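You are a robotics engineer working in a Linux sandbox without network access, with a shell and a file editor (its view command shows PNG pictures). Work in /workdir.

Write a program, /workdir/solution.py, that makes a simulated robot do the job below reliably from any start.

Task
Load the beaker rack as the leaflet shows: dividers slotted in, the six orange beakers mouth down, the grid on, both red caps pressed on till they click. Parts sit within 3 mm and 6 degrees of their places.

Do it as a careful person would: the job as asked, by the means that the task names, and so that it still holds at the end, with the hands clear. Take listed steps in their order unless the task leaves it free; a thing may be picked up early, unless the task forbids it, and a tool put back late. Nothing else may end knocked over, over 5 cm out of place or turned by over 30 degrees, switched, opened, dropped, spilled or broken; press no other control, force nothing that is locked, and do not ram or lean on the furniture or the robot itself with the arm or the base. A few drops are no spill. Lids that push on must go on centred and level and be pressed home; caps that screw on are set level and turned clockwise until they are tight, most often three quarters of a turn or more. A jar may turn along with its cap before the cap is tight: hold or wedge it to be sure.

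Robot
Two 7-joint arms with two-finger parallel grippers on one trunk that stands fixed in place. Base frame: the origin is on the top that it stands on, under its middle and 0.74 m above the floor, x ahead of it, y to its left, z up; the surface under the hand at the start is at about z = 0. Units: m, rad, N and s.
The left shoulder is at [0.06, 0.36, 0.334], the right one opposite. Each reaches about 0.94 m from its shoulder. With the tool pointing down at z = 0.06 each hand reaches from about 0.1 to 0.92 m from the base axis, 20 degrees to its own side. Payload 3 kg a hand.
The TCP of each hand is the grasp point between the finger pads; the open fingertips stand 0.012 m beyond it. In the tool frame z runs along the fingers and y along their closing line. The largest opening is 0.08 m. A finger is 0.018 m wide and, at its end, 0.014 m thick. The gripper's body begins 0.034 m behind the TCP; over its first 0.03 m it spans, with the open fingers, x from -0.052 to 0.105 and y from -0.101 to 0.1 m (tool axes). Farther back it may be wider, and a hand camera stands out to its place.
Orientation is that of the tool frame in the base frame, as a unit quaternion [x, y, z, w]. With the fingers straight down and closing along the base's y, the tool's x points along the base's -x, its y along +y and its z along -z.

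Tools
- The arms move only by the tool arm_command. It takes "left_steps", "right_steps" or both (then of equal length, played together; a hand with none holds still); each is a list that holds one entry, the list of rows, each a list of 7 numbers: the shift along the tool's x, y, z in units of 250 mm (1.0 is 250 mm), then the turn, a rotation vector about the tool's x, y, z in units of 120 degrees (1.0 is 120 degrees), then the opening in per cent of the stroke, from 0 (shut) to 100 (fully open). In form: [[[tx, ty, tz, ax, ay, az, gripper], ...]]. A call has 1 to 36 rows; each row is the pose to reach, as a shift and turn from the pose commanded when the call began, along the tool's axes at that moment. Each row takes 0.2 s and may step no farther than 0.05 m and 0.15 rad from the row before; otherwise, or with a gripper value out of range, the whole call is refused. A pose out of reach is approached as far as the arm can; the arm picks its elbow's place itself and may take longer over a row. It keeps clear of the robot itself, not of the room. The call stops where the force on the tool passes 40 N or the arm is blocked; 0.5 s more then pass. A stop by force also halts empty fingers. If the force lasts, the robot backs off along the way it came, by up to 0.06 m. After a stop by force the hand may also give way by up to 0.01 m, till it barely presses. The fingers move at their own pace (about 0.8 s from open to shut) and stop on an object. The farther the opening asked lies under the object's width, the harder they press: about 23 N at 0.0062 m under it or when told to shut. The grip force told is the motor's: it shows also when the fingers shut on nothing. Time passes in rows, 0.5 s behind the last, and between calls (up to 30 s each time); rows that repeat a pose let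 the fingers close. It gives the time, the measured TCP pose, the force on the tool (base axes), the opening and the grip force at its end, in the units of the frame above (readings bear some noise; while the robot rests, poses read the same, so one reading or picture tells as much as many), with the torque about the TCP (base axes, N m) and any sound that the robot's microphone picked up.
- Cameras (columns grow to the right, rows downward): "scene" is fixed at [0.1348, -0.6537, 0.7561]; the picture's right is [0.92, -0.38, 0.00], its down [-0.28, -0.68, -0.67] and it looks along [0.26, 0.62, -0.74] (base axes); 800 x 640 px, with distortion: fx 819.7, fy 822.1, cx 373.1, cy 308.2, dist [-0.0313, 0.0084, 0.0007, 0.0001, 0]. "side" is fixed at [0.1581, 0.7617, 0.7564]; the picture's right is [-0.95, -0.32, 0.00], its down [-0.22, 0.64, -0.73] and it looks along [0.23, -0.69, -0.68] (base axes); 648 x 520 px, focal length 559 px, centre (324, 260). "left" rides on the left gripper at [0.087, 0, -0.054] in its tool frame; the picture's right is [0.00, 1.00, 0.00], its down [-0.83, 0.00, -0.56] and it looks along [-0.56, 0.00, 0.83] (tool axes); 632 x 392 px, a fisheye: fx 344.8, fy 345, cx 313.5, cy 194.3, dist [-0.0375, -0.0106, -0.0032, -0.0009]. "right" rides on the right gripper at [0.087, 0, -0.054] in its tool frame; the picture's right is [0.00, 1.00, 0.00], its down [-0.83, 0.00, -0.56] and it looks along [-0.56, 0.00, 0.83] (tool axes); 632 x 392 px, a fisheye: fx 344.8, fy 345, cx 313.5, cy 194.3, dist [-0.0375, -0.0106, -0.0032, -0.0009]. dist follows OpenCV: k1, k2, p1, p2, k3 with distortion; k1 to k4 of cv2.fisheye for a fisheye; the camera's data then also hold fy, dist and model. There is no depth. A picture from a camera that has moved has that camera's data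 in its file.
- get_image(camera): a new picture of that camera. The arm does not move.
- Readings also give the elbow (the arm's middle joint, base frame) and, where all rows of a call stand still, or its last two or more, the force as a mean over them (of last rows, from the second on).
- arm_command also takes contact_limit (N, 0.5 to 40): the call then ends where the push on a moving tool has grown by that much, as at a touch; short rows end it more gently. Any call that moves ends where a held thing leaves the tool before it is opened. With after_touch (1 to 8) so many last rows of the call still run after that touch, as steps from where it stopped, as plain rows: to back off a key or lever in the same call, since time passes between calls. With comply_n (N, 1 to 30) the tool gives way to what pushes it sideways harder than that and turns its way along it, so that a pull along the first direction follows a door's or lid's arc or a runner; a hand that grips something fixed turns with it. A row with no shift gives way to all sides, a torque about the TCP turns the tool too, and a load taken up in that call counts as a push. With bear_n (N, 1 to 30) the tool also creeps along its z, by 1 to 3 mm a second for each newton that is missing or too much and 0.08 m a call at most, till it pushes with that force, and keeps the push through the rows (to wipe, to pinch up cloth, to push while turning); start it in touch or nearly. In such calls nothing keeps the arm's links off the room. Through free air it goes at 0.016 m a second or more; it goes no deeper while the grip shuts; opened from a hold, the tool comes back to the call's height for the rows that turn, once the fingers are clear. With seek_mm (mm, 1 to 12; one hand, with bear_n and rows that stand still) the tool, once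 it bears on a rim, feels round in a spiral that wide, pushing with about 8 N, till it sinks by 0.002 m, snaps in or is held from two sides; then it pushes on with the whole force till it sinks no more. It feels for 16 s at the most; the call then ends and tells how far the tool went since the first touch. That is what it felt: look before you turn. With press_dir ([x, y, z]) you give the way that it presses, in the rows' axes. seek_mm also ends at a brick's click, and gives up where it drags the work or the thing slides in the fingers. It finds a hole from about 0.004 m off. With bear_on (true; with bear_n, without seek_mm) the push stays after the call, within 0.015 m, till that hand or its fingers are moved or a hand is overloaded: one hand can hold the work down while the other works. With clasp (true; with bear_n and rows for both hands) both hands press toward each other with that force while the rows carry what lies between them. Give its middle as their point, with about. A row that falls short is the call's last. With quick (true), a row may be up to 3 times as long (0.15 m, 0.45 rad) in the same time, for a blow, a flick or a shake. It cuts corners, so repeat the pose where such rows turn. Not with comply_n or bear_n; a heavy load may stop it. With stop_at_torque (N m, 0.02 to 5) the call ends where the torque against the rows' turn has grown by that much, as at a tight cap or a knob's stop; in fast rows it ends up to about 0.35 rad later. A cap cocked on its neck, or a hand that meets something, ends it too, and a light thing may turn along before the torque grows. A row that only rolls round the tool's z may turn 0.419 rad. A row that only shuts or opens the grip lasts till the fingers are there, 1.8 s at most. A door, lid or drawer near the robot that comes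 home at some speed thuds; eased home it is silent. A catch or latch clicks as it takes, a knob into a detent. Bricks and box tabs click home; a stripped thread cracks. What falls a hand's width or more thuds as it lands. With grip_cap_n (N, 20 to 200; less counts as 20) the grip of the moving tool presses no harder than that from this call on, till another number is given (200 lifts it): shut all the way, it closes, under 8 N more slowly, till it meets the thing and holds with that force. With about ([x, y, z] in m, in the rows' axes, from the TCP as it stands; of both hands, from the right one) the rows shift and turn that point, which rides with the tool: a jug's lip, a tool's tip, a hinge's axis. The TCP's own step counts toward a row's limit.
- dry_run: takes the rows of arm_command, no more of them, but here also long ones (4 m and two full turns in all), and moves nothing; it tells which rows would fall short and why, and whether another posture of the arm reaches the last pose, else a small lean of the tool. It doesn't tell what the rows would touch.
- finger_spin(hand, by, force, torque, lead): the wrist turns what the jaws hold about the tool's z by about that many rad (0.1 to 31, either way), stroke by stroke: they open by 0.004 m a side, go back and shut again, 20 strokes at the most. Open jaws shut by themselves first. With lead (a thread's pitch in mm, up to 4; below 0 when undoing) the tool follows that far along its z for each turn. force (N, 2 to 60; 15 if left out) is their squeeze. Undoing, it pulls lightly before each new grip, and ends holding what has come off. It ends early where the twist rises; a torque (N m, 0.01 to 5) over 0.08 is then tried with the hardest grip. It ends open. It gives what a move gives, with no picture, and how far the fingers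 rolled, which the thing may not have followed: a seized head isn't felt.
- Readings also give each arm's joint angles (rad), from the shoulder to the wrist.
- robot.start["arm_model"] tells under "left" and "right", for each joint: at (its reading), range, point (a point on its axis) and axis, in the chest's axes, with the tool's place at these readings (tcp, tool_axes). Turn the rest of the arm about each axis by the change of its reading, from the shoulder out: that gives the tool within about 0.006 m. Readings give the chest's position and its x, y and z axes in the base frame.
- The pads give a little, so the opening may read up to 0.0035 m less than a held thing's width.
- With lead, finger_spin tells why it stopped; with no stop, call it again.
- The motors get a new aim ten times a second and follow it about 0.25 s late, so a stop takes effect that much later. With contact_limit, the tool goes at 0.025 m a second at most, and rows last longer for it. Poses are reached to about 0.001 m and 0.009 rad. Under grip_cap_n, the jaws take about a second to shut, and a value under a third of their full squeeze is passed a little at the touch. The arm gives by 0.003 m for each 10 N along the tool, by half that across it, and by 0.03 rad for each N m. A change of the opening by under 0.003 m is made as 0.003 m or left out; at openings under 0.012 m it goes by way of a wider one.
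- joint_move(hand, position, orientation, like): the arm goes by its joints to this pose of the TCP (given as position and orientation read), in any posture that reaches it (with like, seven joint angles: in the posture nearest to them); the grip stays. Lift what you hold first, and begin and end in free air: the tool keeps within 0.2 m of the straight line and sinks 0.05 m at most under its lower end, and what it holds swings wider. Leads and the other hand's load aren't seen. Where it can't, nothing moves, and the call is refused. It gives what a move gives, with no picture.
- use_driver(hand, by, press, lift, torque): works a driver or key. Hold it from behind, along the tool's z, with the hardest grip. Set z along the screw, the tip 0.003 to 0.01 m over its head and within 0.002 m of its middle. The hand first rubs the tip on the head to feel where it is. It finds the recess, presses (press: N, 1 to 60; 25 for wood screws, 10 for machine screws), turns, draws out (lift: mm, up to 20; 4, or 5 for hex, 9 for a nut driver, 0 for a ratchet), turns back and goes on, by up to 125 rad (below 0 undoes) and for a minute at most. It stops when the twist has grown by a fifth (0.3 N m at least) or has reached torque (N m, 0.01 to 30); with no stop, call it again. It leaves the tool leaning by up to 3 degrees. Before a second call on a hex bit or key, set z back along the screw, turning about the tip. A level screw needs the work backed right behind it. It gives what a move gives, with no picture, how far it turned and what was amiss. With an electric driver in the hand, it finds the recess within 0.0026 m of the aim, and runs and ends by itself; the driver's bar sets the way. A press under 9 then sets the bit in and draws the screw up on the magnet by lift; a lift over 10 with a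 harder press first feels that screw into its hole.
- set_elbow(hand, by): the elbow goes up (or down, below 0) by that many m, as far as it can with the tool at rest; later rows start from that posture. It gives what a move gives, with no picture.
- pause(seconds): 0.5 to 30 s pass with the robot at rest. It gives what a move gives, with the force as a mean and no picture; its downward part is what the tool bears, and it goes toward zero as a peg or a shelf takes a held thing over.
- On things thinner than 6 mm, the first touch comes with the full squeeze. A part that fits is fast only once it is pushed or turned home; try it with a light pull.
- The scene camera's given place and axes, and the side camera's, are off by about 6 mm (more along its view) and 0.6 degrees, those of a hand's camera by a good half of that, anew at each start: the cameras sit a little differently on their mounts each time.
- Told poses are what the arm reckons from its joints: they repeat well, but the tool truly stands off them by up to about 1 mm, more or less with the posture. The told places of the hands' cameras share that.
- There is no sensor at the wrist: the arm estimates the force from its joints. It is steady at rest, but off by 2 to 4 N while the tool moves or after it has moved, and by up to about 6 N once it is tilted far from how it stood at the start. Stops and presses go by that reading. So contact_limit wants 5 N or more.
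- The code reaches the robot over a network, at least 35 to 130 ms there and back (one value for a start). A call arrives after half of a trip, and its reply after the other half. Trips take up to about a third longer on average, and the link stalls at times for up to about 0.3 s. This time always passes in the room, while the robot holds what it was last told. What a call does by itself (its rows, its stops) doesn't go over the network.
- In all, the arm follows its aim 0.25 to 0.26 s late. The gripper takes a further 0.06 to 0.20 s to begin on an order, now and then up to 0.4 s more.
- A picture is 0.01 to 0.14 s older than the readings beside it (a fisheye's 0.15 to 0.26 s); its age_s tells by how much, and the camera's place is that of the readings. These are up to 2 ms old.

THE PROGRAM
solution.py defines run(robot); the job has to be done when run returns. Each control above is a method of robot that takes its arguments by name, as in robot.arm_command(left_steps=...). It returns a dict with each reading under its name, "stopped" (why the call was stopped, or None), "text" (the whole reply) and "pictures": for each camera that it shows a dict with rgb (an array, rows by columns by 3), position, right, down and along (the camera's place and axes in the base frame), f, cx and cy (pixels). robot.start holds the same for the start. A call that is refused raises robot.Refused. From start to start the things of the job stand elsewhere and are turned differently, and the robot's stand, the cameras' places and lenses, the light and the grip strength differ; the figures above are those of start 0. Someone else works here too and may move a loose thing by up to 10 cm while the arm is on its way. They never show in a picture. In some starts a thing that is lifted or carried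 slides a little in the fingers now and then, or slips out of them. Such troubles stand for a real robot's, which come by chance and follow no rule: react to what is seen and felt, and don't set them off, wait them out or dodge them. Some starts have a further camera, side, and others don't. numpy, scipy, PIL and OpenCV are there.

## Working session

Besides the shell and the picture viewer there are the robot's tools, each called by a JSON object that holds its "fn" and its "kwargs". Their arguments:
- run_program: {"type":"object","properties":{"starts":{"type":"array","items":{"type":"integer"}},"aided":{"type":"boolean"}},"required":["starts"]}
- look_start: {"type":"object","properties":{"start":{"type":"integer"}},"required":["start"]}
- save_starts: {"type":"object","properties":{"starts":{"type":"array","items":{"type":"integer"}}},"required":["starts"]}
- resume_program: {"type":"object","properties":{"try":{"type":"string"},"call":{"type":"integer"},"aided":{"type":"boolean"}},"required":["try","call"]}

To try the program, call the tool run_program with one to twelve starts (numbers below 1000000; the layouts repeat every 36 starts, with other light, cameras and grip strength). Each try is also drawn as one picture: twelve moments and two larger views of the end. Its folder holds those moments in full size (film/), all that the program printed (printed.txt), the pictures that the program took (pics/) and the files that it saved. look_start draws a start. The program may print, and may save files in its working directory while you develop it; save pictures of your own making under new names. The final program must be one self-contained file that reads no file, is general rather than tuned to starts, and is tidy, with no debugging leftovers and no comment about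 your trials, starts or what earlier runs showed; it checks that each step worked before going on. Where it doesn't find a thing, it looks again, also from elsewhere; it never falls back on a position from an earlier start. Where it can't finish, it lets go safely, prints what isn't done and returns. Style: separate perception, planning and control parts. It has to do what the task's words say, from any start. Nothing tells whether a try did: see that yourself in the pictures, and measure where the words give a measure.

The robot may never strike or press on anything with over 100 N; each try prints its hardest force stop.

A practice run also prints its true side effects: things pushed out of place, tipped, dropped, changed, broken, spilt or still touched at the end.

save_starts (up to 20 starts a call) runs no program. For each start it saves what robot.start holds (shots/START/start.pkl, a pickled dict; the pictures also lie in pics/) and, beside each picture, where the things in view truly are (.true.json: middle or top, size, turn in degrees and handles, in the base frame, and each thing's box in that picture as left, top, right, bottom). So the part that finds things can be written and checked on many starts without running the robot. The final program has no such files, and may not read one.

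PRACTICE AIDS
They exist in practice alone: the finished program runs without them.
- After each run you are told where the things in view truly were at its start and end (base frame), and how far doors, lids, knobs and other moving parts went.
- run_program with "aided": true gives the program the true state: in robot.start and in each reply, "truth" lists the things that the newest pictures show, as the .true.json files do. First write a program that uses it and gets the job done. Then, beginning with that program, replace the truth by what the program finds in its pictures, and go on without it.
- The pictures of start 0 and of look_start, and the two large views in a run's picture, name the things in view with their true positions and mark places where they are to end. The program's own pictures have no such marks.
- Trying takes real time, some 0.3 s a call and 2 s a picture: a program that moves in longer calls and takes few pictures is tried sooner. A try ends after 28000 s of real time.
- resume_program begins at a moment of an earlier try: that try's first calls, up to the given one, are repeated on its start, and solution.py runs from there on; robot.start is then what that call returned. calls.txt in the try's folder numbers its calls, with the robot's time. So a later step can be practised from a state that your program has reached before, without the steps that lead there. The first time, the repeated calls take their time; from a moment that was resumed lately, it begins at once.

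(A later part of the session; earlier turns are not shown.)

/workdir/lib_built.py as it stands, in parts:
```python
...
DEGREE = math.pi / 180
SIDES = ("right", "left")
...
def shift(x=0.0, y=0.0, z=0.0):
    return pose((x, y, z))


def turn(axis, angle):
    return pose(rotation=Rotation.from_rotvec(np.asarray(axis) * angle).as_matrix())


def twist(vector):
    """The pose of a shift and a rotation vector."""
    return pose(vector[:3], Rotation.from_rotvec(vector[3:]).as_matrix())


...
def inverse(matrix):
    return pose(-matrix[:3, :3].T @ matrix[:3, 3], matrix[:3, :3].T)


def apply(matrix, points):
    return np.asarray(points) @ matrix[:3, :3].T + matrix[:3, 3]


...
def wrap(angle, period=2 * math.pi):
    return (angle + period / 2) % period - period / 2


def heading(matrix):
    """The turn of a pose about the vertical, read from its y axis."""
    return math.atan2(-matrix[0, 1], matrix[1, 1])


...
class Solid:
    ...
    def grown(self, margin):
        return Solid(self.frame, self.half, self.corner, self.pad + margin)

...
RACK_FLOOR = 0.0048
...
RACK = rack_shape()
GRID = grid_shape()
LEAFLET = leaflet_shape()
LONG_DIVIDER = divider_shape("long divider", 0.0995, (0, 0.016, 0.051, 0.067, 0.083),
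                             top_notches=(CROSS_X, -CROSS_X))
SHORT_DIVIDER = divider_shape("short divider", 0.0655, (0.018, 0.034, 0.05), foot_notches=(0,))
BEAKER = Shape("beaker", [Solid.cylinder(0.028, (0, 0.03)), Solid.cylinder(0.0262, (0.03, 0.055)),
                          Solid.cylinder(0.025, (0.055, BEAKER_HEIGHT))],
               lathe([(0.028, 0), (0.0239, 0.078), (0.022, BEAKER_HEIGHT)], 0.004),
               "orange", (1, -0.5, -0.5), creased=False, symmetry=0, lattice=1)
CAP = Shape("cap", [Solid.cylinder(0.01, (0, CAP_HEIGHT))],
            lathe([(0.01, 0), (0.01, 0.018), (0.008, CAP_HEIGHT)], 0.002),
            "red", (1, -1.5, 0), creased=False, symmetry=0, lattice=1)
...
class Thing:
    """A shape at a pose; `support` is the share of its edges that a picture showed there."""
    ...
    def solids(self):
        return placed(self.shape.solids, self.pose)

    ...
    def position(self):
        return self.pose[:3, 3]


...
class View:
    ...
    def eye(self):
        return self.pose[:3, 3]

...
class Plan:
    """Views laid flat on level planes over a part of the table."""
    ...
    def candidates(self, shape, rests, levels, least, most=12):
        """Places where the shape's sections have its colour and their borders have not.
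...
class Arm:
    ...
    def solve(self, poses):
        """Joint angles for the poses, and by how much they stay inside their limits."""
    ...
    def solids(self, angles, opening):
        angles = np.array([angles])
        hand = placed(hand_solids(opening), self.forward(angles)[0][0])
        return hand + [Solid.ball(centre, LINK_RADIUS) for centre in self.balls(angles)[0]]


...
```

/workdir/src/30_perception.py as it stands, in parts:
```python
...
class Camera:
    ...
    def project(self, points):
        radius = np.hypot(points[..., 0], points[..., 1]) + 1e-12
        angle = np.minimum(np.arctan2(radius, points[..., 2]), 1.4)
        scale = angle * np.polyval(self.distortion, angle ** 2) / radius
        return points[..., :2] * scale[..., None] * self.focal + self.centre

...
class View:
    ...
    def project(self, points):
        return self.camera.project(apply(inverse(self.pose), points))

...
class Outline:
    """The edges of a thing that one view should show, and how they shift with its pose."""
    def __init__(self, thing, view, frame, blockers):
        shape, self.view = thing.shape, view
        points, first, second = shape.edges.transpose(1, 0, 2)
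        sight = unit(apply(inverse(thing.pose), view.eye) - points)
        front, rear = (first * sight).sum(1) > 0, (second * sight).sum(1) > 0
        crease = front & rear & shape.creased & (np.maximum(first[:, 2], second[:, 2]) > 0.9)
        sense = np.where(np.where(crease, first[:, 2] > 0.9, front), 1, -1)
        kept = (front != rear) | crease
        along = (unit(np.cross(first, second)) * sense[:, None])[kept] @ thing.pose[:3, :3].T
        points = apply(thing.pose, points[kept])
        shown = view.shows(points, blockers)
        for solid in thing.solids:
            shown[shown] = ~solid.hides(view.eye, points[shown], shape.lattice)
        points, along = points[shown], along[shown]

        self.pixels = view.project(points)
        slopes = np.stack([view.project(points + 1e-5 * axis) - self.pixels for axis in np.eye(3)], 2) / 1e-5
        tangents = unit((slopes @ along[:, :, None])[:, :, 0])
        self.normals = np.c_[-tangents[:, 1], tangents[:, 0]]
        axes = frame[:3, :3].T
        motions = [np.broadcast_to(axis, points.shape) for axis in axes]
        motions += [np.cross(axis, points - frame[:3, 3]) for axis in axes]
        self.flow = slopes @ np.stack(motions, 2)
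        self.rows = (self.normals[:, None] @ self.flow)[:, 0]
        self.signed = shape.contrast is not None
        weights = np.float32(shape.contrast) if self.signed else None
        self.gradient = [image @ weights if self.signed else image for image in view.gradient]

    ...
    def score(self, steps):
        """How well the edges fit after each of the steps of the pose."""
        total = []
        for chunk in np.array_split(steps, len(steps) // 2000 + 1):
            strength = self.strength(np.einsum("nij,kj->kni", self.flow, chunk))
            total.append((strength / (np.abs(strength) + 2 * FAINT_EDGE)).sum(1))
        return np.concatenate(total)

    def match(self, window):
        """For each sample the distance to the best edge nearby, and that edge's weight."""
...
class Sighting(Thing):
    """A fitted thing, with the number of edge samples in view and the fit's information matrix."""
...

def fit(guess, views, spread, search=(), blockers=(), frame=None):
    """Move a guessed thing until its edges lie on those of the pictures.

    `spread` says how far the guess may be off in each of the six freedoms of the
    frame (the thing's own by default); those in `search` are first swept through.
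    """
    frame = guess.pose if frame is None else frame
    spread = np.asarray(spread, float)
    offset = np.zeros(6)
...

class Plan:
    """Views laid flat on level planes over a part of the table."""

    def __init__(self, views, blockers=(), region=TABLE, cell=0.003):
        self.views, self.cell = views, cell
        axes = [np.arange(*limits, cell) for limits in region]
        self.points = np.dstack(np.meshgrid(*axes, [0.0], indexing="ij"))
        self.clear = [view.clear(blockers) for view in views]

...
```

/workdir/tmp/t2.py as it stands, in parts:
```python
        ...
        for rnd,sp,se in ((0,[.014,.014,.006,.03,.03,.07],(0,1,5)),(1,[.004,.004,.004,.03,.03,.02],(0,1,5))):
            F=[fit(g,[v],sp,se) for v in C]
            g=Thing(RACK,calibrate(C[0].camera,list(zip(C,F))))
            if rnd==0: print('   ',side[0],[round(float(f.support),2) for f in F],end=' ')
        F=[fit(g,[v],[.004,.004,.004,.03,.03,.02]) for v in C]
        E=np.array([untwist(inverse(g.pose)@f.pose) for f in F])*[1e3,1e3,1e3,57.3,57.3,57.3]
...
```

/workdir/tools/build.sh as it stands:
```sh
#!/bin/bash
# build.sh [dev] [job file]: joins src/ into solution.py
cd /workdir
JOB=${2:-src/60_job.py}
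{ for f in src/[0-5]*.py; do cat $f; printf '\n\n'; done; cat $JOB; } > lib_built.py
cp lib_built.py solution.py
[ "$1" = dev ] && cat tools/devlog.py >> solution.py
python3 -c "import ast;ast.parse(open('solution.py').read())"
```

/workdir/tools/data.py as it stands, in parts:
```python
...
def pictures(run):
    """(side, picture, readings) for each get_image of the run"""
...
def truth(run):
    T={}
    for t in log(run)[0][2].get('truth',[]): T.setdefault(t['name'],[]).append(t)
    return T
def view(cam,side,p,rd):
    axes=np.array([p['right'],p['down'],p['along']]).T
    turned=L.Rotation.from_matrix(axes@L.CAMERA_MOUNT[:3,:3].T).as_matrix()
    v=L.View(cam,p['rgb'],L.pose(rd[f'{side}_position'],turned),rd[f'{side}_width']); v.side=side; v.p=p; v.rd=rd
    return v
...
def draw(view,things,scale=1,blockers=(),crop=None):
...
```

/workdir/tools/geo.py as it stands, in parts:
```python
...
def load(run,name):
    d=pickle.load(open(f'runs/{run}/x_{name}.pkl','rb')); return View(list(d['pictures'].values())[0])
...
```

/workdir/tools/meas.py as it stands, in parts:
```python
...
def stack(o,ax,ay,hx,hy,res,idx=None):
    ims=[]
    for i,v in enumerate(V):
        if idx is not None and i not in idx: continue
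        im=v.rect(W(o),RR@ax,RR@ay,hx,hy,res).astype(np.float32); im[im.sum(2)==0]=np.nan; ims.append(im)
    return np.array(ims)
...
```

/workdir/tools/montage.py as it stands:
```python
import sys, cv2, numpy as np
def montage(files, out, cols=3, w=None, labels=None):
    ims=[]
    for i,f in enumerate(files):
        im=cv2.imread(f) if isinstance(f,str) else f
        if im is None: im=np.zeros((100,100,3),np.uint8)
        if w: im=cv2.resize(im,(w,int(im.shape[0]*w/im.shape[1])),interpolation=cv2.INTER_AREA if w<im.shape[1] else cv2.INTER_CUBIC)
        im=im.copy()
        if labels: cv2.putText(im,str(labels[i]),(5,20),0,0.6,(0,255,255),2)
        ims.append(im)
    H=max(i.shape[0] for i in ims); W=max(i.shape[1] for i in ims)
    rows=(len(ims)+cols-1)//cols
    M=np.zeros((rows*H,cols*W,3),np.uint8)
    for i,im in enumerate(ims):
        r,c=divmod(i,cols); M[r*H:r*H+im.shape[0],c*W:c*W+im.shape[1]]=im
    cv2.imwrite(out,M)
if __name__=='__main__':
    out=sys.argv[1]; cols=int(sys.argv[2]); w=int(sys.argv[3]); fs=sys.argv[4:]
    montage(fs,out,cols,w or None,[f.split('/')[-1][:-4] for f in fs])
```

View /workdir/tmp/a.png

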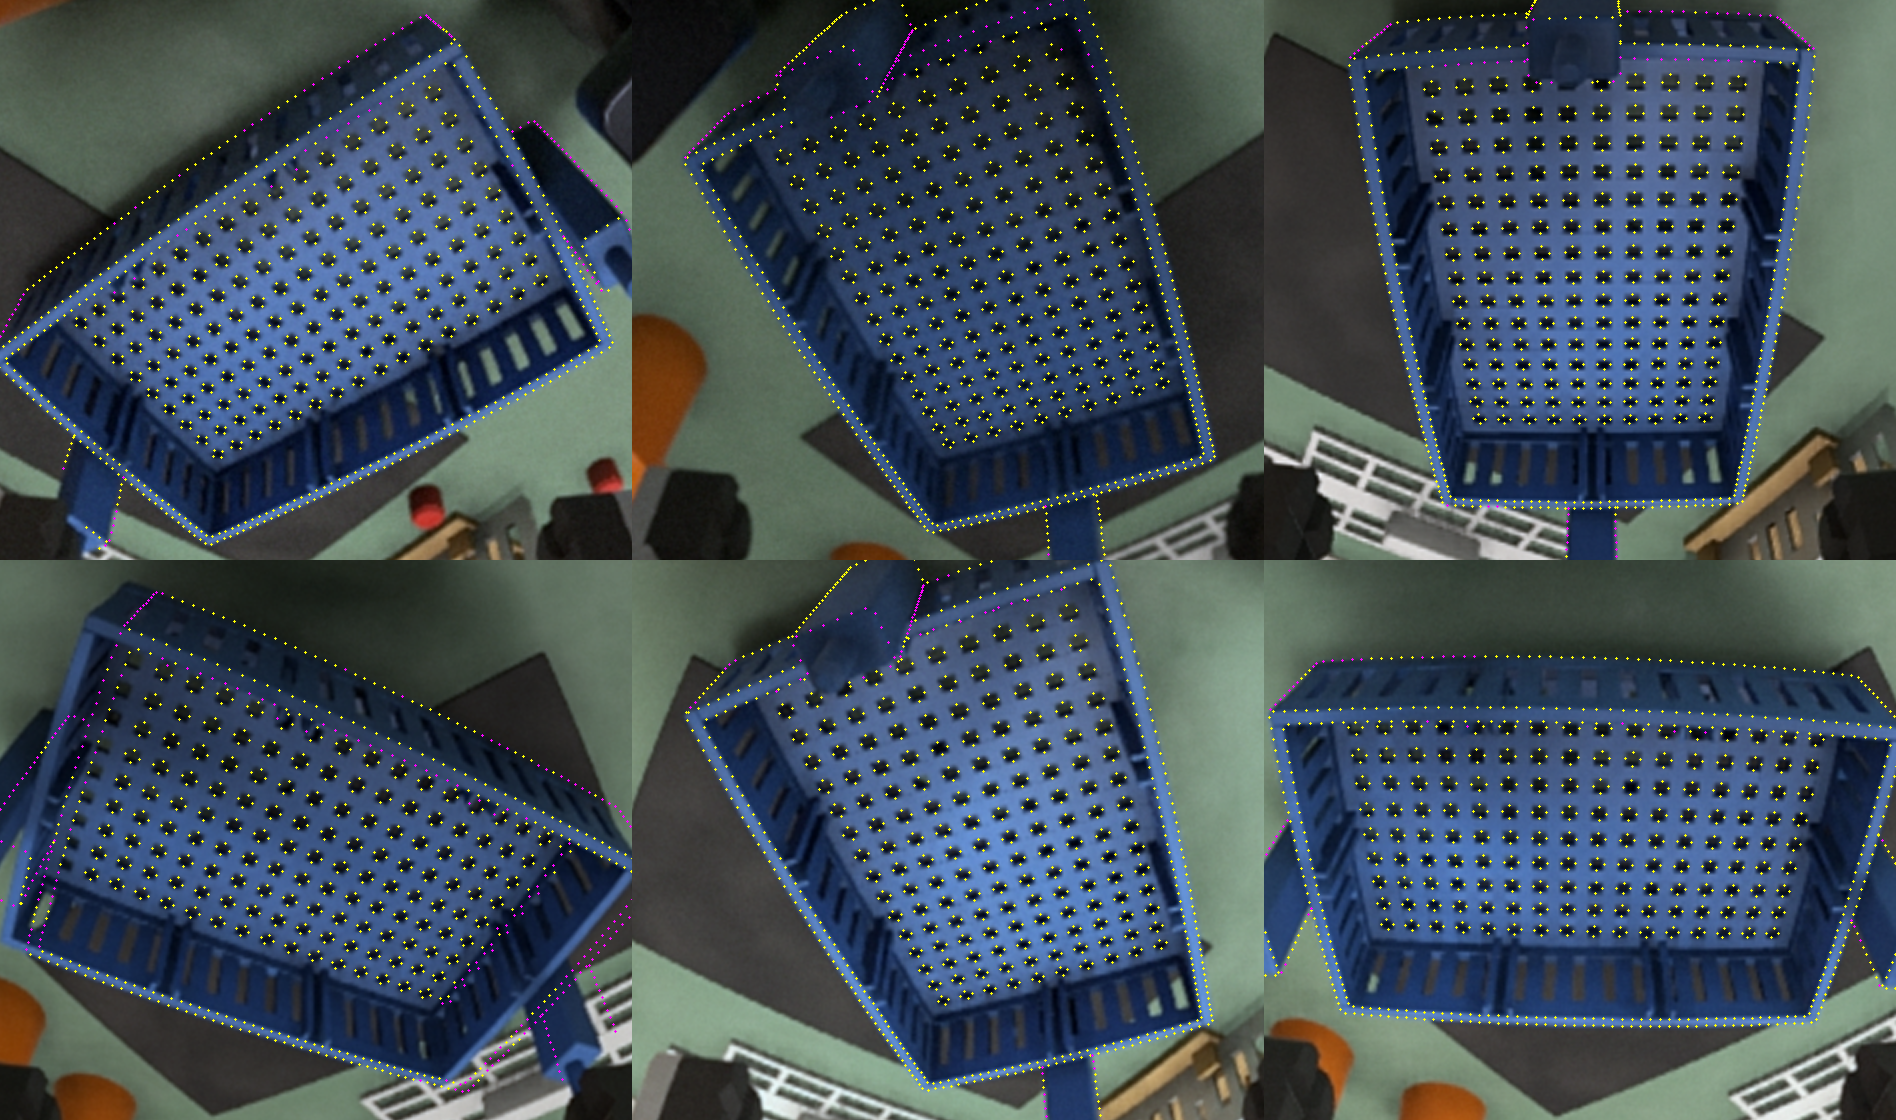

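```bash
cd /workdir && python3 - <<'E'
p='src/30_perception.py'; s=open(p).read()
a=s.index('def fit(guess'); b=s.index('class Plan:')
s=s[:a]+'''class Fit:
    """Moves a guessed thing until its edges lie on those of the pictures.

    `spread` says how far the guess may be off in each of the six freedoms of the
    frame, which is the thing's own unless another is given.
    """

    def __init__(self, guess, views, spread, blockers=(), frame=None):
        self.guess, self.views, self.blockers = guess, views, blockers
        self.spread = np.asarray(spread, float)
        self.frame = guess.pose if frame is None else frame

    def pose(self, offset):
        return self.frame @ twist(offset) @ inverse(self.frame) @ self.guess.pose

    def outlines(self, offset):
        thing = Thing(self.guess.shape, self.pose(offset))
        outlines = [Outline(thing, view, self.frame, self.blockers) for view in self.views]
        return [outline for outline in outlines if len(outline.pixels) > 5]

    def refine(self, offset=np.zeros(6)):
        for window in (3, 2, 1.5, 1.5):
            outlines = self.outlines(offset)
            if not outlines:
                return Sighting(self.guess.shape, self.guess.pose)
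            rows = np.vstack([outline.rows for outline in outlines])
            distance, weight = np.hstack([outline.match(window) for outline in outlines])
            step = np.zeros(6)
            for scale in (window, 1, 0.6, 0.6):
                weighted = rows.T * weight / (1 + ((distance - rows @ step) / scale) ** 2)
                information = weighted @ rows + np.diag(self.spread ** -2)
                step = np.linalg.solve(information, weighted @ distance - offset / self.spread ** 2)
            offset = offset + step
        support = np.mean((np.abs(distance - rows @ step) < 1.2) & (weight > 0.3))
        return Sighting(self.guess.shape, self.pose(offset), support, len(rows), information)

    def search(self, *freedoms):
        """Sweep through the spread of these freedoms and refine the most promising places."""
        outlines, freedoms = self.outlines(np.zeros(6)), list(freedoms)
        if not outlines:
            return Sighting(self.guess.shape, self.guess.pose)
        rows = np.vstack([outline.rows for outline in outlines])
        counts = np.percentile(np.abs(rows[:, freedoms]), 80, axis=0) * self.spread[freedoms] / 1.5 + 0.5
        counts /= max(1, np.prod(2 * counts + 1) * len(rows) / 1e7) ** (1 / len(freedoms))
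        lattice = np.meshgrid(*[np.linspace(-1, 1, 2 * math.ceil(count) + 1) for count in counts])
        steps = np.zeros((lattice[0].size, 6))
        steps[:, freedoms] = np.stack(lattice, -1).reshape(-1, len(freedoms)) * self.spread[freedoms]
        scores = sum(outline.score(steps) for outline in outlines).reshape(lattice[0].shape)
        peaks = np.flatnonzero((scores == ndimage.maximum_filter(scores, 5)) & (scores >= scores.max() * 0.6))
        peaks = peaks[np.argsort(-scores.flat[peaks])][:4]
        return max([self.refine(steps[peak]) for peak in peaks] or [self.refine()], key=lambda s: s.support)


'''+s[b:]
s=s.replace("        points, along = points[shown], along[shown]\n\n        self.pixels = view.project(points)","        self.points = points = points[shown]\n        along = along[shown]\n\n        self.pixels = view.project(points)")
open(p,'w').write(s)
E
tools/build.sh dev tmp/collect.py; sed -i 's/fit(g,\[v\],sp,se)/Fit(g,[v],sp).search(*se)/; s/fit(g,\[v\],\[.004,.004,.004,.03,.03,.02\])/Fit(g,[v],[.004,.004,.004,.03,.03,.02]).refine()/' tmp/t2.py; python3 tmp/t2.py 0 1 2 3 4 5 8 9 15 23 27 35 | cut -c1-190
```

```text
0 ['rack(0.2200 0.0700 0.0000 yaw 135.0 lean 0.0 s 0.65)'] 1.2s []
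    r [0.98, 0.89, 0.93, 0.85, 0.93, 0.96] [0.98, 0.89, 0.93, 0.85, 0.92, 0.96] rms [0.21 0.06 0.23 0.08 0.06 0.03] rack(0.2233 0.0677 0.0021 yaw 136.7 lean 1.4 s 0.00) 2.4s
    l [0.91, 0.97, 0.98, 0.92, 0.92, 0.93] [0.9, 0.97, 0.98, 0.92, 0.92, 0.93] rms [0.14 0.14 0.26 0.08 0.13 0.03] rack(0.2233 0.0677 0.0026 yaw 137.0 lean 1.3 s 0.00) 2.6s
1 ['rack(0.3250 -0.2200 0.0000 yaw 90.0 lean 0.0 s 0.59)', 'rack(0.3200 -0.3400 0.0000 yaw 85.0 lean 0.0 s 0.33)'] 1.4s []
    r [0.81, 0.92, 0.86, 0.93, 0.92, 0.85] [0.82, 0.92, 0.86, 0.93, 0.92, 0.85] rms [0.23 0.21 0.36 0.16 0.09 0.08] rack(0.3252 -0.2202 0.0030 yaw 90.4 lean 0.2 s 0.00) 1.5s
    l [0.92, 0.76, 0.74, 0.85, 0.87, 0.88] [0.92, 0.78, 0.73, 0.86, 0.87, 0.88] rms [0.7  0.47 0.51 0.12 0.24 0.16] rack(0.3252 -0.2206 0.0020 yaw 90.3 lean 0.3 s 0.00) 1.1s
2 ['rack(0.2100 -0.0700 0.0000 yaw 5.0 lean 0.0 s 0.62)', 'rack(0.0850 -0.0750 0.0000 yaw -0.0 lean 0.0 s 0.37)'] 1.2s []
    r [0.93, 0.97, 0.96, 0.96, 0.97, 0.89] [0.93, 0.97, 0.96, 0.96, 0.98, 0.9] rms [0.09 0.18 0.11 0.09 0.07 0.03] rack(0.2078 -0.0694 0.0026 yaw 3.9 lean 1.2 s 0.00) 2.3s
    l [0.98, 0.93, 0.86, 0.91, 0.88, 0.96] [0.98, 0.93, 0.86, 0.91, 0.88, 0.96] rms [0.14 0.14 0.23 0.04 0.07 0.03] rack(0.2083 -0.0696 0.0023 yaw 4.1 lean 1.2 s 0.00) 2.2s
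3 ['rack(0.1750 0.0300 0.0000 yaw 110.0 lean 0.0 s 0.62)', 'rack(0.0650 0.0700 0.0000 yaw -0.0 lean 0.0 s 0.31)'] 1.4s []
    r [0.97, 0.91, 0.95, 0.92, 0.9, 0.94] [0.97, 0.91, 0.95, 0.92, 0.9, 0.94] rms [0.15 0.17 0.34 0.1  0.07 0.06] rack(0.1765 0.0305 0.0024 yaw 108.0 lean 1.6 s 0.00) 2.4s
    l [0.97, 0.96, 0.98, 0.93, 0.92, 0.91] [0.97, 0.96, 0.98, 0.93, 0.93, 0.91] rms [0.09 0.15 0.39 0.06 0.08 0.04] rack(0.1766 0.0296 0.0025 yaw 108.1 lean 1.6 s 0.00) 2.3s
4 ['rack(0.2050 -0.1650 0.0000 yaw 5.0 lean 0.0 s 0.60)', 'rack(0.0800 -0.1700 0.0000 yaw -0.0 lean 0.0 s 0.37)'] 1.4s []
    r [0.95, 0.94, 0.88, 0.96, 0.9, 0.89] [0.95, 0.94, 0.88, 0.96, 0.9, 0.88] rms [0.19 0.25 0.33 0.1  0.08 0.03] rack(0.2084 -0.1647 0.0030 yaw 2.1 lean 1.2 s 0.00) 1.6s
    l [0.94, 0.86, 0.85, 0.87, 0.85, 0.94] [0.94, 0.86, 0.85, 0.87, 0.85, 0.94] rms [0.21 0.18 0.19 0.06 0.1  0.07] rack(0.2084 -0.1641 0.0027 yaw 2.3 lean 1.1 s 0.00) 1.6s
5 ['rack(0.1950 0.0500 0.0000 yaw 10.0 lean 0.0 s 0.62)', 'rack(0.0750 0.0350 0.0000 yaw -0.0 lean 0.0 s 0.39)'] 1.3s []
    r [0.97, 0.89, 0.9, 0.9, 0.88, 0.93] [0.97, 0.89, 0.9, 0.9, 0.88, 0.94] rms [0.14 0.18 0.16 0.02 0.05 0.02] rack(0.1922 0.0468 0.0025 yaw 12.1 lean 1.1 s 0.00) 2.1s
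    l [0.97, 0.96, 0.97, 0.93, 0.92, 0.91] [0.97, 0.96, 0.97, 0.93, 0.92, 0.91] rms [0.19 0.06 0.34 0.07 0.07 0.01] rack(0.1925 0.0474 0.0023 yaw 12.0 lean 1.1 s 0.00) 1.9s
8 ['rack(0.2100 -0.0100 0.0000 yaw 165.0 lean 0.0 s 0.62)', 'rack(0.0850 0.0250 0.0000 yaw 165.0 lean 0.0 s 0.35)'] 1.1s [([0.204, -0.011, 0.057], 162.0)]
    r [0.96, 0.9, 0.94, 0.9, 0.94, 0.91] [0.96, 0.9, 0.94, 0.9, 0.94, 0.91] rms [0.14 0.11 0.19 0.11 0.03 0.01] rack(0.2051 -0.0106 0.0020 yaw 162.1 lean 1.3 s 0.00) 2.2s
    l [0.95, 0.92, 0.95, 0.92, 0.91, 0.93] [0.95, 0.92, 0.95, 0.92, 0.91, 0.93] rms [0.18 0.07 0.31 0.07 0.04 0.01] rack(0.2052 -0.0111 0.0019 yaw 162.0 lean 1.3 s 0.00) 2.1s
9 ['rack(0.2500 0.0000 0.0000 yaw 35.0 lean 0.0 s 0.64)'] 1.1s [([0.25, 0.001, 0.057], 33.0)]
    r [0.96, 0.91, 0.95, 0.91, 0.93, 0.96] [0.96, 0.91, 0.95, 0.91, 0.94, 0.96] rms [0.11 0.08 0.13 0.07 0.06 0.02] rack(0.2507 0.0007 0.0030 yaw 33.0 lean 0.1 s 0.00) 2.0s
    l [0.95, 0.89, 0.94, 0.89, 0.93, 0.9] [0.95, 0.89, 0.94, 0.89, 0.93, 0.9] rms [0.18 0.08 0.17 0.09 0.07 0.02] rack(0.2504 0.0005 0.0031 yaw 33.2 lean 0.1 s 0.00) 2.2s
15 ['rack(0.2750 0.0100 0.0000 yaw 125.0 lean 0.0 s 0.65)'] 1.1s [([0.272, 0.008, 0.057], 124.0)]
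    r [0.95, 0.9, 0.95, 0.91, 0.92, 0.94] [0.95, 0.9, 0.95, 0.91, 0.92, 0.94] rms [0.16 0.16 0.08 0.07 0.07 0.02] rack(0.2718 0.0090 0.0031 yaw 124.2 lean 0.1 s 0.00) 2.1s
    l [0.95, 0.93, 0.93, 0.94, 0.95, 0.95] [0.95, 0.93, 0.93, 0.94, 0.95, 0.95] rms [0.19 0.13 0.25 0.05 0.06 0.03] rack(0.2721 0.0086 0.0029 yaw 124.5 lean 0.1 s 0.00) 2.2s
23 ['rack(0.3200 -0.1200 0.0000 yaw 90.0 lean 0.0 s 0.65)', 'rack(0.3200 -0.2400 0.0000 yaw 90.0 lean 0.0 s 0.33)'] 1.1s [([0.319, -0.119, 0.057], -90.0)]
    r [0.95, 0.96, 0.96, 0.92, 0.95] [0.94, 0.96, 0.96, 0.93, 0.95] rms [0.33 0.18 0.39 0.1  0.12 0.02] rack(0.3190 -0.1194 0.0026 yaw 90.1 lean 0.2 s 0.00) 1.8s
    l [0.96, 0.92, 0.92, 0.95, 0.95, 0.95] [0.95, 0.92, 0.92, 0.95, 0.95, 0.96] rms [0.08 0.07 0.17 0.06 0.07 0.02] rack(0.3195 -0.1190 0.0032 yaw 90.1 lean 0.1 s 0.00) 2.1s
27 ['rack(0.2250 -0.0150 0.0000 yaw 55.0 lean 0.0 s 0.65)', 'rack(0.1550 -0.1150 0.0000 yaw 55.0 lean 0.0 s 0.31)'] 1.2s [([0.228, -0.017, 0.057], -127.0)]
    r [0.95, 0.93, 0.96, 0.93, 0.96, 0.97] [0.96, 0.93, 0.96, 0.93, 0.95, 0.97] rms [0.15 0.16 0.16 0.08 0.11 0.03] rack(0.2275 -0.0172 0.0025 yaw 52.9 lean 0.1 s 0.00) 2.3s
    l [0.97, 0.95, 0.95, 0.94, 0.92, 0.91] [0.96, 0.95, 0.95, 0.94, 0.92, 0.91] rms [0.08 0.07 0.16 0.07 0.09 0.02] rack(0.2278 -0.0172 0.0030 yaw 53.0 lean 0.0 s 0.00) 2.7s
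35 ['rack(0.2000 -0.0050 0.0000 yaw 55.0 lean 0.0 s 0.68)', 'rack(0.1300 -0.1050 0.0000 yaw 55.0 lean 0.0 s 0.30)'] 1.3s [([0.2, -0.004, 0.056], 56.0)]
    r [0.95, 0.92, 0.94, 0.91, 0.93, 0.96] [0.95, 0.92, 0.94, 0.91, 0.94, 0.96] rms [0.1  0.11 0.15 0.07 0.11 0.04] rack(0.2011 -0.0037 0.0024 yaw 56.2 lean 1.2 s 0.00) 2.6s
    l [0.95, 0.93, 0.95, 0.93, 0.93, 0.9] [0.96, 0.93, 0.95, 0.93, 0.93, 0.91] rms [0.16 0.07 0.12 0.06 0.11 0.05] rack(0.2014 -0.0039 0.0022 yaw 56.3 lean 1.2 s 0.00) 2.4s
```

```bash
cd /workdir && cat > tools/dims.py <<'E'
"""Regresses edge residuals on changes of a model's dimensions, with the poses free."""
from data import *
from lib_built import *
def dims(cases,params,spread=[.003,.003,.003,.03,.03,.03]):
    names=list(params); n=len(names); H=np.eye(n)/0.003**2; g=np.zeros(n)
    for thing,views,blockers in cases:
        A=[];B=[];d=[];w=[]
        for v in views:
            o=Outline(thing,v,thing.pose,blockers)
            if len(o.pixels)<6: continue
            P=apply(inverse(thing.pose),o.points); dd,ww=o.match(2.5)
            A.append(np.stack([(o.rows[:,:3]*params[k](P)).sum(1) for k in names],1)); B.append(o.rows); d.append(dd); w.append(ww)
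        if not A: continue
        A,B,d,w=np.vstack(A),np.vstack(B),np.concatenate(d),np.concatenate(w); w=w/(1+(d/1.5)**2)
        C=np.linalg.inv((B.T*w)@B+np.diag(np.array(spread)**-2.)); AB=(A.T*w)@B
        H+=(A.T*w)@A-AB@C@AB.T; g+=(A.T*w)@d-AB@C@((B.T*w)@d)
    x=np.linalg.solve(H,g); s=np.sqrt(np.diag(np.linalg.inv(H)))
    print(', '.join('%s %+.2f(%.2f)'%(k,a*1e3,b*1e3) for k,a,b in zip(names,x,s)))
def sel(cond,axis,signed=True):
    def f(P):
        D=np.zeros_like(P); D[:,axis]=cond(P)*(np.sign(P[:,axis]) if signed else 1); return D
    return f
def near(P,a,v): return np.abs(np.abs(P[:,a])-v)<2e-5
E
cat > tmp/t3.py <<'E'
import sys,time; sys.path.insert(0,'tools')
from dims import *
OUT=pickle.load(open('tmp/cal.pkl','rb')); cases=[]
for s in (0,2,3,5,8,9,15,23,27,35):
    V=views(f'007_start{s}')
    for side in SIDES:
        C=[w for w in V if w.side==side][2:]; C[0].camera.mount,p=OUT[s,side]
        for v in C: cases.append((Fit(Thing(RACK,p),[v],[.002]*3+[.02]*3).refine(),[v],[]))
hole=lambda P:near(P,2,RACK_FLOOR)&(np.abs(P[:,0])<.099)&(np.abs(P[:,1])<.065)
post=lambda P:(np.abs(P[:,0])>.1049)&(np.abs(P[:,1])<.0111)
def hs(P):
    D=np.zeros_like(P); D[:,0]=wrap(P[:,0]-.012135/2,.012135)/.003; D[:,1]=wrap(P[:,1]-.0063,.0126)/.003; return D*hole(P)[:,None]
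dims(cases,dict(ox=sel(lambda P:near(P,0,.105)&~post(P),0),oy=sel(lambda P:near(P,1,.0708),1),ix=sel(lambda P:near(P,0,.1003),0),iy=sel(lambda P:near(P,1,.0662),1),
 rim=sel(lambda P:near(P,2,.05),2),foot=sel(lambda P:near(P,2,0),2,False),hole=hs,py=lambda P:P*[0,1/.0567,0]*hole(P)[:,None],
 post_in=sel(lambda P:post(P)&near(P,0,.105),0),post_out=sel(lambda P:near(P,0,.121),0),post_y=sel(lambda P:post(P)&near(P,1,.011),1),post_z=sel(lambda P:near(P,2,.088),2)))
E
python3 tmp/t3.py; cat > tmp/t4.py <<'E'
import sys,time; sys.path.insert(0,'tools')
from data import *
from lib_built import *
from montage import montage
OUT=pickle.load(open('tmp/cal.pkl','rb')); ims=[]
def short(t): return '(%.3f %.3f %.0f|%.2f)'%(*t.position[:2],np.degrees(heading(t.pose)),t.support)
for s in [int(a) for a in sys.argv[1:]]:
    V=views(f'007_start{s}'); S=[v for side in SIDES for v in [w for w in V if w.side==side][:2]]
    for v in S: v.camera.mount=OUT[s,v.side][0]
    T=truth(f'007_start{s}'); t=time.time(); print('start',s)
    plan=Plan(S,region=((0.4,0.9),(-0.7,1.1)),cell=0.008)
    c=plan.candidates(LEAFLET,[turn(Z,a) for a in np.arange(-9,10,3)*DEGREE],(0.002,),0.3)
    Lf=[Fit(x,S,[.025,.05,1e-4,1e-4,1e-4,.05]).search(0,1,5) for x in c]
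    print(' leaf',[short(x)+short(y) for x,y in zip(c,Lf)],[(x['centre'],x['yaw']) for x in T.get('beaker rack leaflet',[])])
    Lf=[x for x in Lf if x.support>0.3]
    bl=[q.grown(0.005) for x in Lf for q in x.solids[:1]]; plan=Plan(S,bl); things=list(Lf)
    for shape,rests,levels,name in ((BEAKER,[np.eye(4)],(.004,.04,.076),'orange beaker'),(CAP,[np.eye(4)],(.002,.018),'red locking cap'),(GRID,[turn(Z,a) for a in np.arange(0,180,4)*DEGREE],(.004,),'hold-down grid'),
        (LONG_DIVIDER,[shift(z=.008)@turn(Z,a) for a in np.arange(0,180,3)*DEGREE],(.062,),'long divider'),(SHORT_DIVIDER,[shift(z=.008)@turn(Z,a) for a in np.arange(0,180,3)*DEGREE],(.062,),'short divider')):
        t=time.time(); c=plan.candidates(shape,rests,levels,0.25)
        F=[Fit(x,S,[.008,.008,1e-4,1e-4,1e-4,.05 if shape.symmetry else 1e-4],bl).search(*((0,1,5) if shape.symmetry else (0,1))) for x in c]
        tr=np.array([x['centre'][:2] for x in T.get(name,[])]).reshape(-1,2)
        def err(f):
            d=np.linalg.norm(tr-f.position[:2],axis=1); return '*%.1f'%(d.min()*1e3) if len(d) and d.min()<.02 else ''
        print(' ',shape.name,' '.join('%.2f/%.2f%s'%(x.support,f.support,err(f)) for x,f in zip(c,F)),'%.1fs'%(time.time()-t))
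        things+=[f for f in F if f.support>0.55]
    ims+=[draw(S[0],things,1),draw(S[2],things,1)]
montage(ims[:9],'tmp/a.png',3)
E
python3 tmp/t4.py 8 23 27 1
```

```text
ox -0.16(0.02), oy +0.02(0.01), ix -0.26(0.02), iy -0.11(0.01), rim -0.26(0.02), foot +0.85(0.09), hole -0.06(0.00), py -0.01(0.01), post_in -0.02(0.02), post_out -0.24(0.03), post_y -0.29(0.02), post_z -0.59(0.04)
start 8
 leaf ['(0.560 0.764 -0|0.74)(0.561 0.764 -0|0.98)', '(0.560 0.764 -0|0.74)(0.561 0.764 -0|0.98)', '(0.560 0.764 -0|0.74)(0.561 0.764 -0|0.98)', '(0.560 0.764 -0|0.74)(0.561 0.764 -0|0.98)', '(0.560 0.764 -0|0.74)(0.561 0.764 -0|0.98)', '(0.560 0.764 -0|0.74)(0.561 0.764 -0|0.98)', '(0.560 0.764 -0|0.74)(0.561 0.764 -0|0.98)', '(0.560 0.764 -0|0.74)(0.561 0.764 -0|0.98)', '(0.560 0.764 -0|0.74)(0.561 0.764 -0|0.98)', '(0.560 0.764 -0|0.74)(0.561 0.764 -0|0.98)', '(0.560 0.764 -0|0.74)(0.561 0.764 -0|0.98)', '(0.560 0.764 -0|0.74)(0.561 0.764 -0|0.98)'] [([0.662, 0.025, 0.133], -90.0)]
  beaker 0.80/0.83*1.3 0.79/0.87*1.8 0.78/0.77*0.6 0.77/0.75*0.9 0.76/0.79*1.3 0.73/0.77*0.7 0.55/0.23 0.47/0.15 0.44/0.14 0.32/0.02 0.31/0.14 0.27/0.29 0.9s
  cap 0.74/0.91*0.3 0.67/0.97*0.3 0.2s
  grid 0.95/0.98*0.4 0.63/0.13 0.62/0.10 0.58/0.16 0.58/0.12 0.57/0.11 0.55/0.14 0.52/0.27 0.52/0.17 0.50/0.14 0.50/0.21 0.50/0.11 3.3s
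  long divider 0.87/0.32 0.82/0.82*0.8 0.73/0.48 0.73/0.37 0.73/0.48 0.72/0.32 0.70/0.60 0.70/0.63 0.69/0.57 0.69/0.54 0.65/0.40 0.61/0.64 2.8s
  short divider 0.88/0.84*0.5 0.87/0.74*0.6 0.86/0.33 0.84/0.82 0.83/0.30 0.76/0.32 0.76/0.52 0.74/0.68 0.73/0.51 0.73/0.38 0.73/0.77 0.73/0.60 2.1s
start 23
 leaf ['(0.560 0.668 -0|0.86)(0.559 0.668 -0|0.98)', '(0.560 0.668 -0|0.86)(0.559 0.668 -0|0.98)', '(0.560 0.668 -0|0.86)(0.559 0.668 -0|0.98)', '(0.560 0.668 -0|0.86)(0.559 0.668 -0|0.98)', '(0.560 0.668 -0|0.86)(0.559 0.668 -0|0.98)', '(0.560 0.668 -0|0.86)(0.559 0.668 -0|0.98)', '(0.560 0.668 -0|0.86)(0.559 0.668 -0|0.98)', '(0.560 0.668 -0|0.86)(0.559 0.668 -0|0.98)', '(0.560 0.668 -0|0.86)(0.559 0.668 -0|0.98)', '(0.560 0.668 -0|0.86)(0.559 0.668 -0|0.98)', '(0.560 0.668 -0|0.86)(0.559 0.668 -0|0.98)', '(0.560 0.668 -0|0.86)(0.559 0.668 -0|0.98)'] [([0.649, -0.239, 0.133], -90.0)]
  beaker 0.80/0.93*0.9 0.75/0.98*1.1 0.75/0.95*0.8 0.75/0.93*1.1 0.75/0.91*0.5 0.72/0.79*1.1 0.45/0.15 0.38/0.12 0.37/0.15 0.30/0.23 0.28/0.13 0.8s
  cap 0.75/0.97*0.5 0.74/0.94*0.7 0.46/0.42 0.27/0.31 0.4s
  grid 0.97/0.99*0.3 0.62/0.11 0.62/0.08 0.58/0.15 0.58/0.10 0.56/0.09 0.53/0.16 0.53/0.19 0.52/0.13 0.50/0.08 0.50/0.19 0.50/0.08 3.4s
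  long divider 0.95/0.21 0.94/0.26 0.93/0.23 0.82/0.81*0.5 0.80/0.29 0.72/0.31 0.71/0.54 0.71/0.32 0.70/0.45 0.68/0.59 0.67/0.46 0.63/0.52 3.1s
  short divider 0.96/0.24 0.96/0.81*0.6 0.95/0.22 0.92/0.26 0.91/0.84*0.7 0.91/0.34 0.90/0.25 0.84/0.82 0.79/0.28 0.77/0.46 0.76/0.49 0.74/0.64 2.4s
start 27
 leaf ['(0.560 0.764 -3|0.78)(0.559 0.764 -0|0.98)', '(0.560 0.764 -3|0.78)(0.559 0.764 -0|0.98)', '(0.560 0.764 -3|0.78)(0.559 0.764 -0|0.98)', '(0.560 0.764 -3|0.78)(0.559 0.764 -0|0.98)', '(0.560 0.764 -3|0.78)(0.559 0.764 -0|0.98)', '(0.560 0.764 -3|0.78)(0.559 0.764 -0|0.98)', '(0.560 0.764 -3|0.78)(0.559 0.764 -0|0.98)', '(0.560 0.764 -3|0.78)(0.559 0.764 -0|0.98)', '(0.560 0.764 -3|0.78)(0.559 0.764 -0|0.98)', '(0.560 0.764 -3|0.78)(0.559 0.764 -0|0.98)', '(0.560 0.764 -3|0.78)(0.559 0.764 -0|0.98)', '(0.560 0.764 -3|0.78)(0.559 0.764 -0|0.98)'] [([0.66, -0.041, 0.133], -89.0)]
  beaker 0.79/0.97*0.7 0.79/0.95*0.8 0.79/0.99*1.0 0.77/0.95*0.7 0.76/1.00*0.8 0.75/0.94*0.7 0.54/0.19 0.50/0.16 0.45/0.12 0.30/0.31 0.29/0.10 0.26/0.23 0.8s
  cap 0.69/1.00*0.2 0.58/0.81*1.0 0.2s
  grid 0.98/1.00*0.5 0.63/0.10 0.62/0.11 0.58/0.16 0.58/0.11 0.58/0.11 0.54/0.21 0.53/0.15 0.53/0.14 0.52/0.15 0.51/0.18 0.50/0.18 2.9s
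  long divider 0.93/0.26 0.91/0.28 0.81/0.79*0.5 0.72/0.33 0.72/0.28 0.70/0.64 0.70/0.55 0.70/0.57 0.70/0.49 0.70/0.57 0.67/0.55 0.64/0.23 2.9s
  short divider 0.94/0.23 0.91/0.29 0.89/0.27 0.89/0.32 0.86/0.78*0.3 0.83/0.83*0.2 0.83/0.81 0.75/0.37 0.74/0.60 0.73/0.38 0.73/0.31 0.73/0.87 2.3s
start 1
 leaf ['(0.560 0.676 -0|0.77)(0.559 0.634 -0|0.83)', '(0.560 0.676 -0|0.77)(0.559 0.634 -0|0.83)', '(0.560 0.676 -0|0.77)(0.559 0.634 -0|0.83)', '(0.560 0.676 -0|0.77)(0.559 0.634 -0|0.83)', '(0.560 0.676 -0|0.77)(0.559 0.634 -0|0.83)', '(0.560 0.676 -0|0.77)(0.559 0.634 -0|0.83)', '(0.560 0.676 -0|0.77)(0.559 0.634 -0|0.83)', '(0.560 0.676 -0|0.77)(0.559 0.634 -0|0.83)', '(0.560 0.676 -0|0.77)(0.559 0.634 -0|0.83)', '(0.560 0.676 -0|0.77)(0.559 0.634 -0|0.83)', '(0.560 0.676 -0|0.77)(0.559 0.634 -0|0.83)', '(0.560 0.676 -0|0.77)(0.559 0.634 -0|0.83)'] []
  beaker 0.77/0.99 0.76/0.99 0.76/0.96 0.76/0.94 0.72/0.82 0.71/0.99 0.53/0.23 0.41/0.16 0.40/0.30 0.35/0.33 0.32/0.23 0.31/0.21 0.8s
  cap 0.75/0.99 0.73/0.93 0.46/0.50 0.34/0.49 0.30/0.42 0.4s
  grid 0.88/0.99 0.63/0.11 0.61/0.11 0.59/0.13 0.58/0.16 0.57/0.11 0.57/0.19 0.56/0.17 0.56/0.12 0.53/0.19 0.53/0.17 0.52/0.14 3.4s
  long divider 0.89/0.48 0.86/0.47 0.84/0.49 0.81/0.87 0.78/0.48 0.75/0.50 0.73/0.53 0.73/0.42 0.71/0.60 0.71/0.59 0.69/0.54 0.66/0.50 2.7s
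  short divider 0.97/0.90 0.93/0.52 0.87/0.53 0.87/0.61 0.85/0.45 0.83/0.85 0.82/0.47 0.82/0.85 0.78/0.61 0.78/0.48 0.78/0.46 0.75/0.47 2.2s
```

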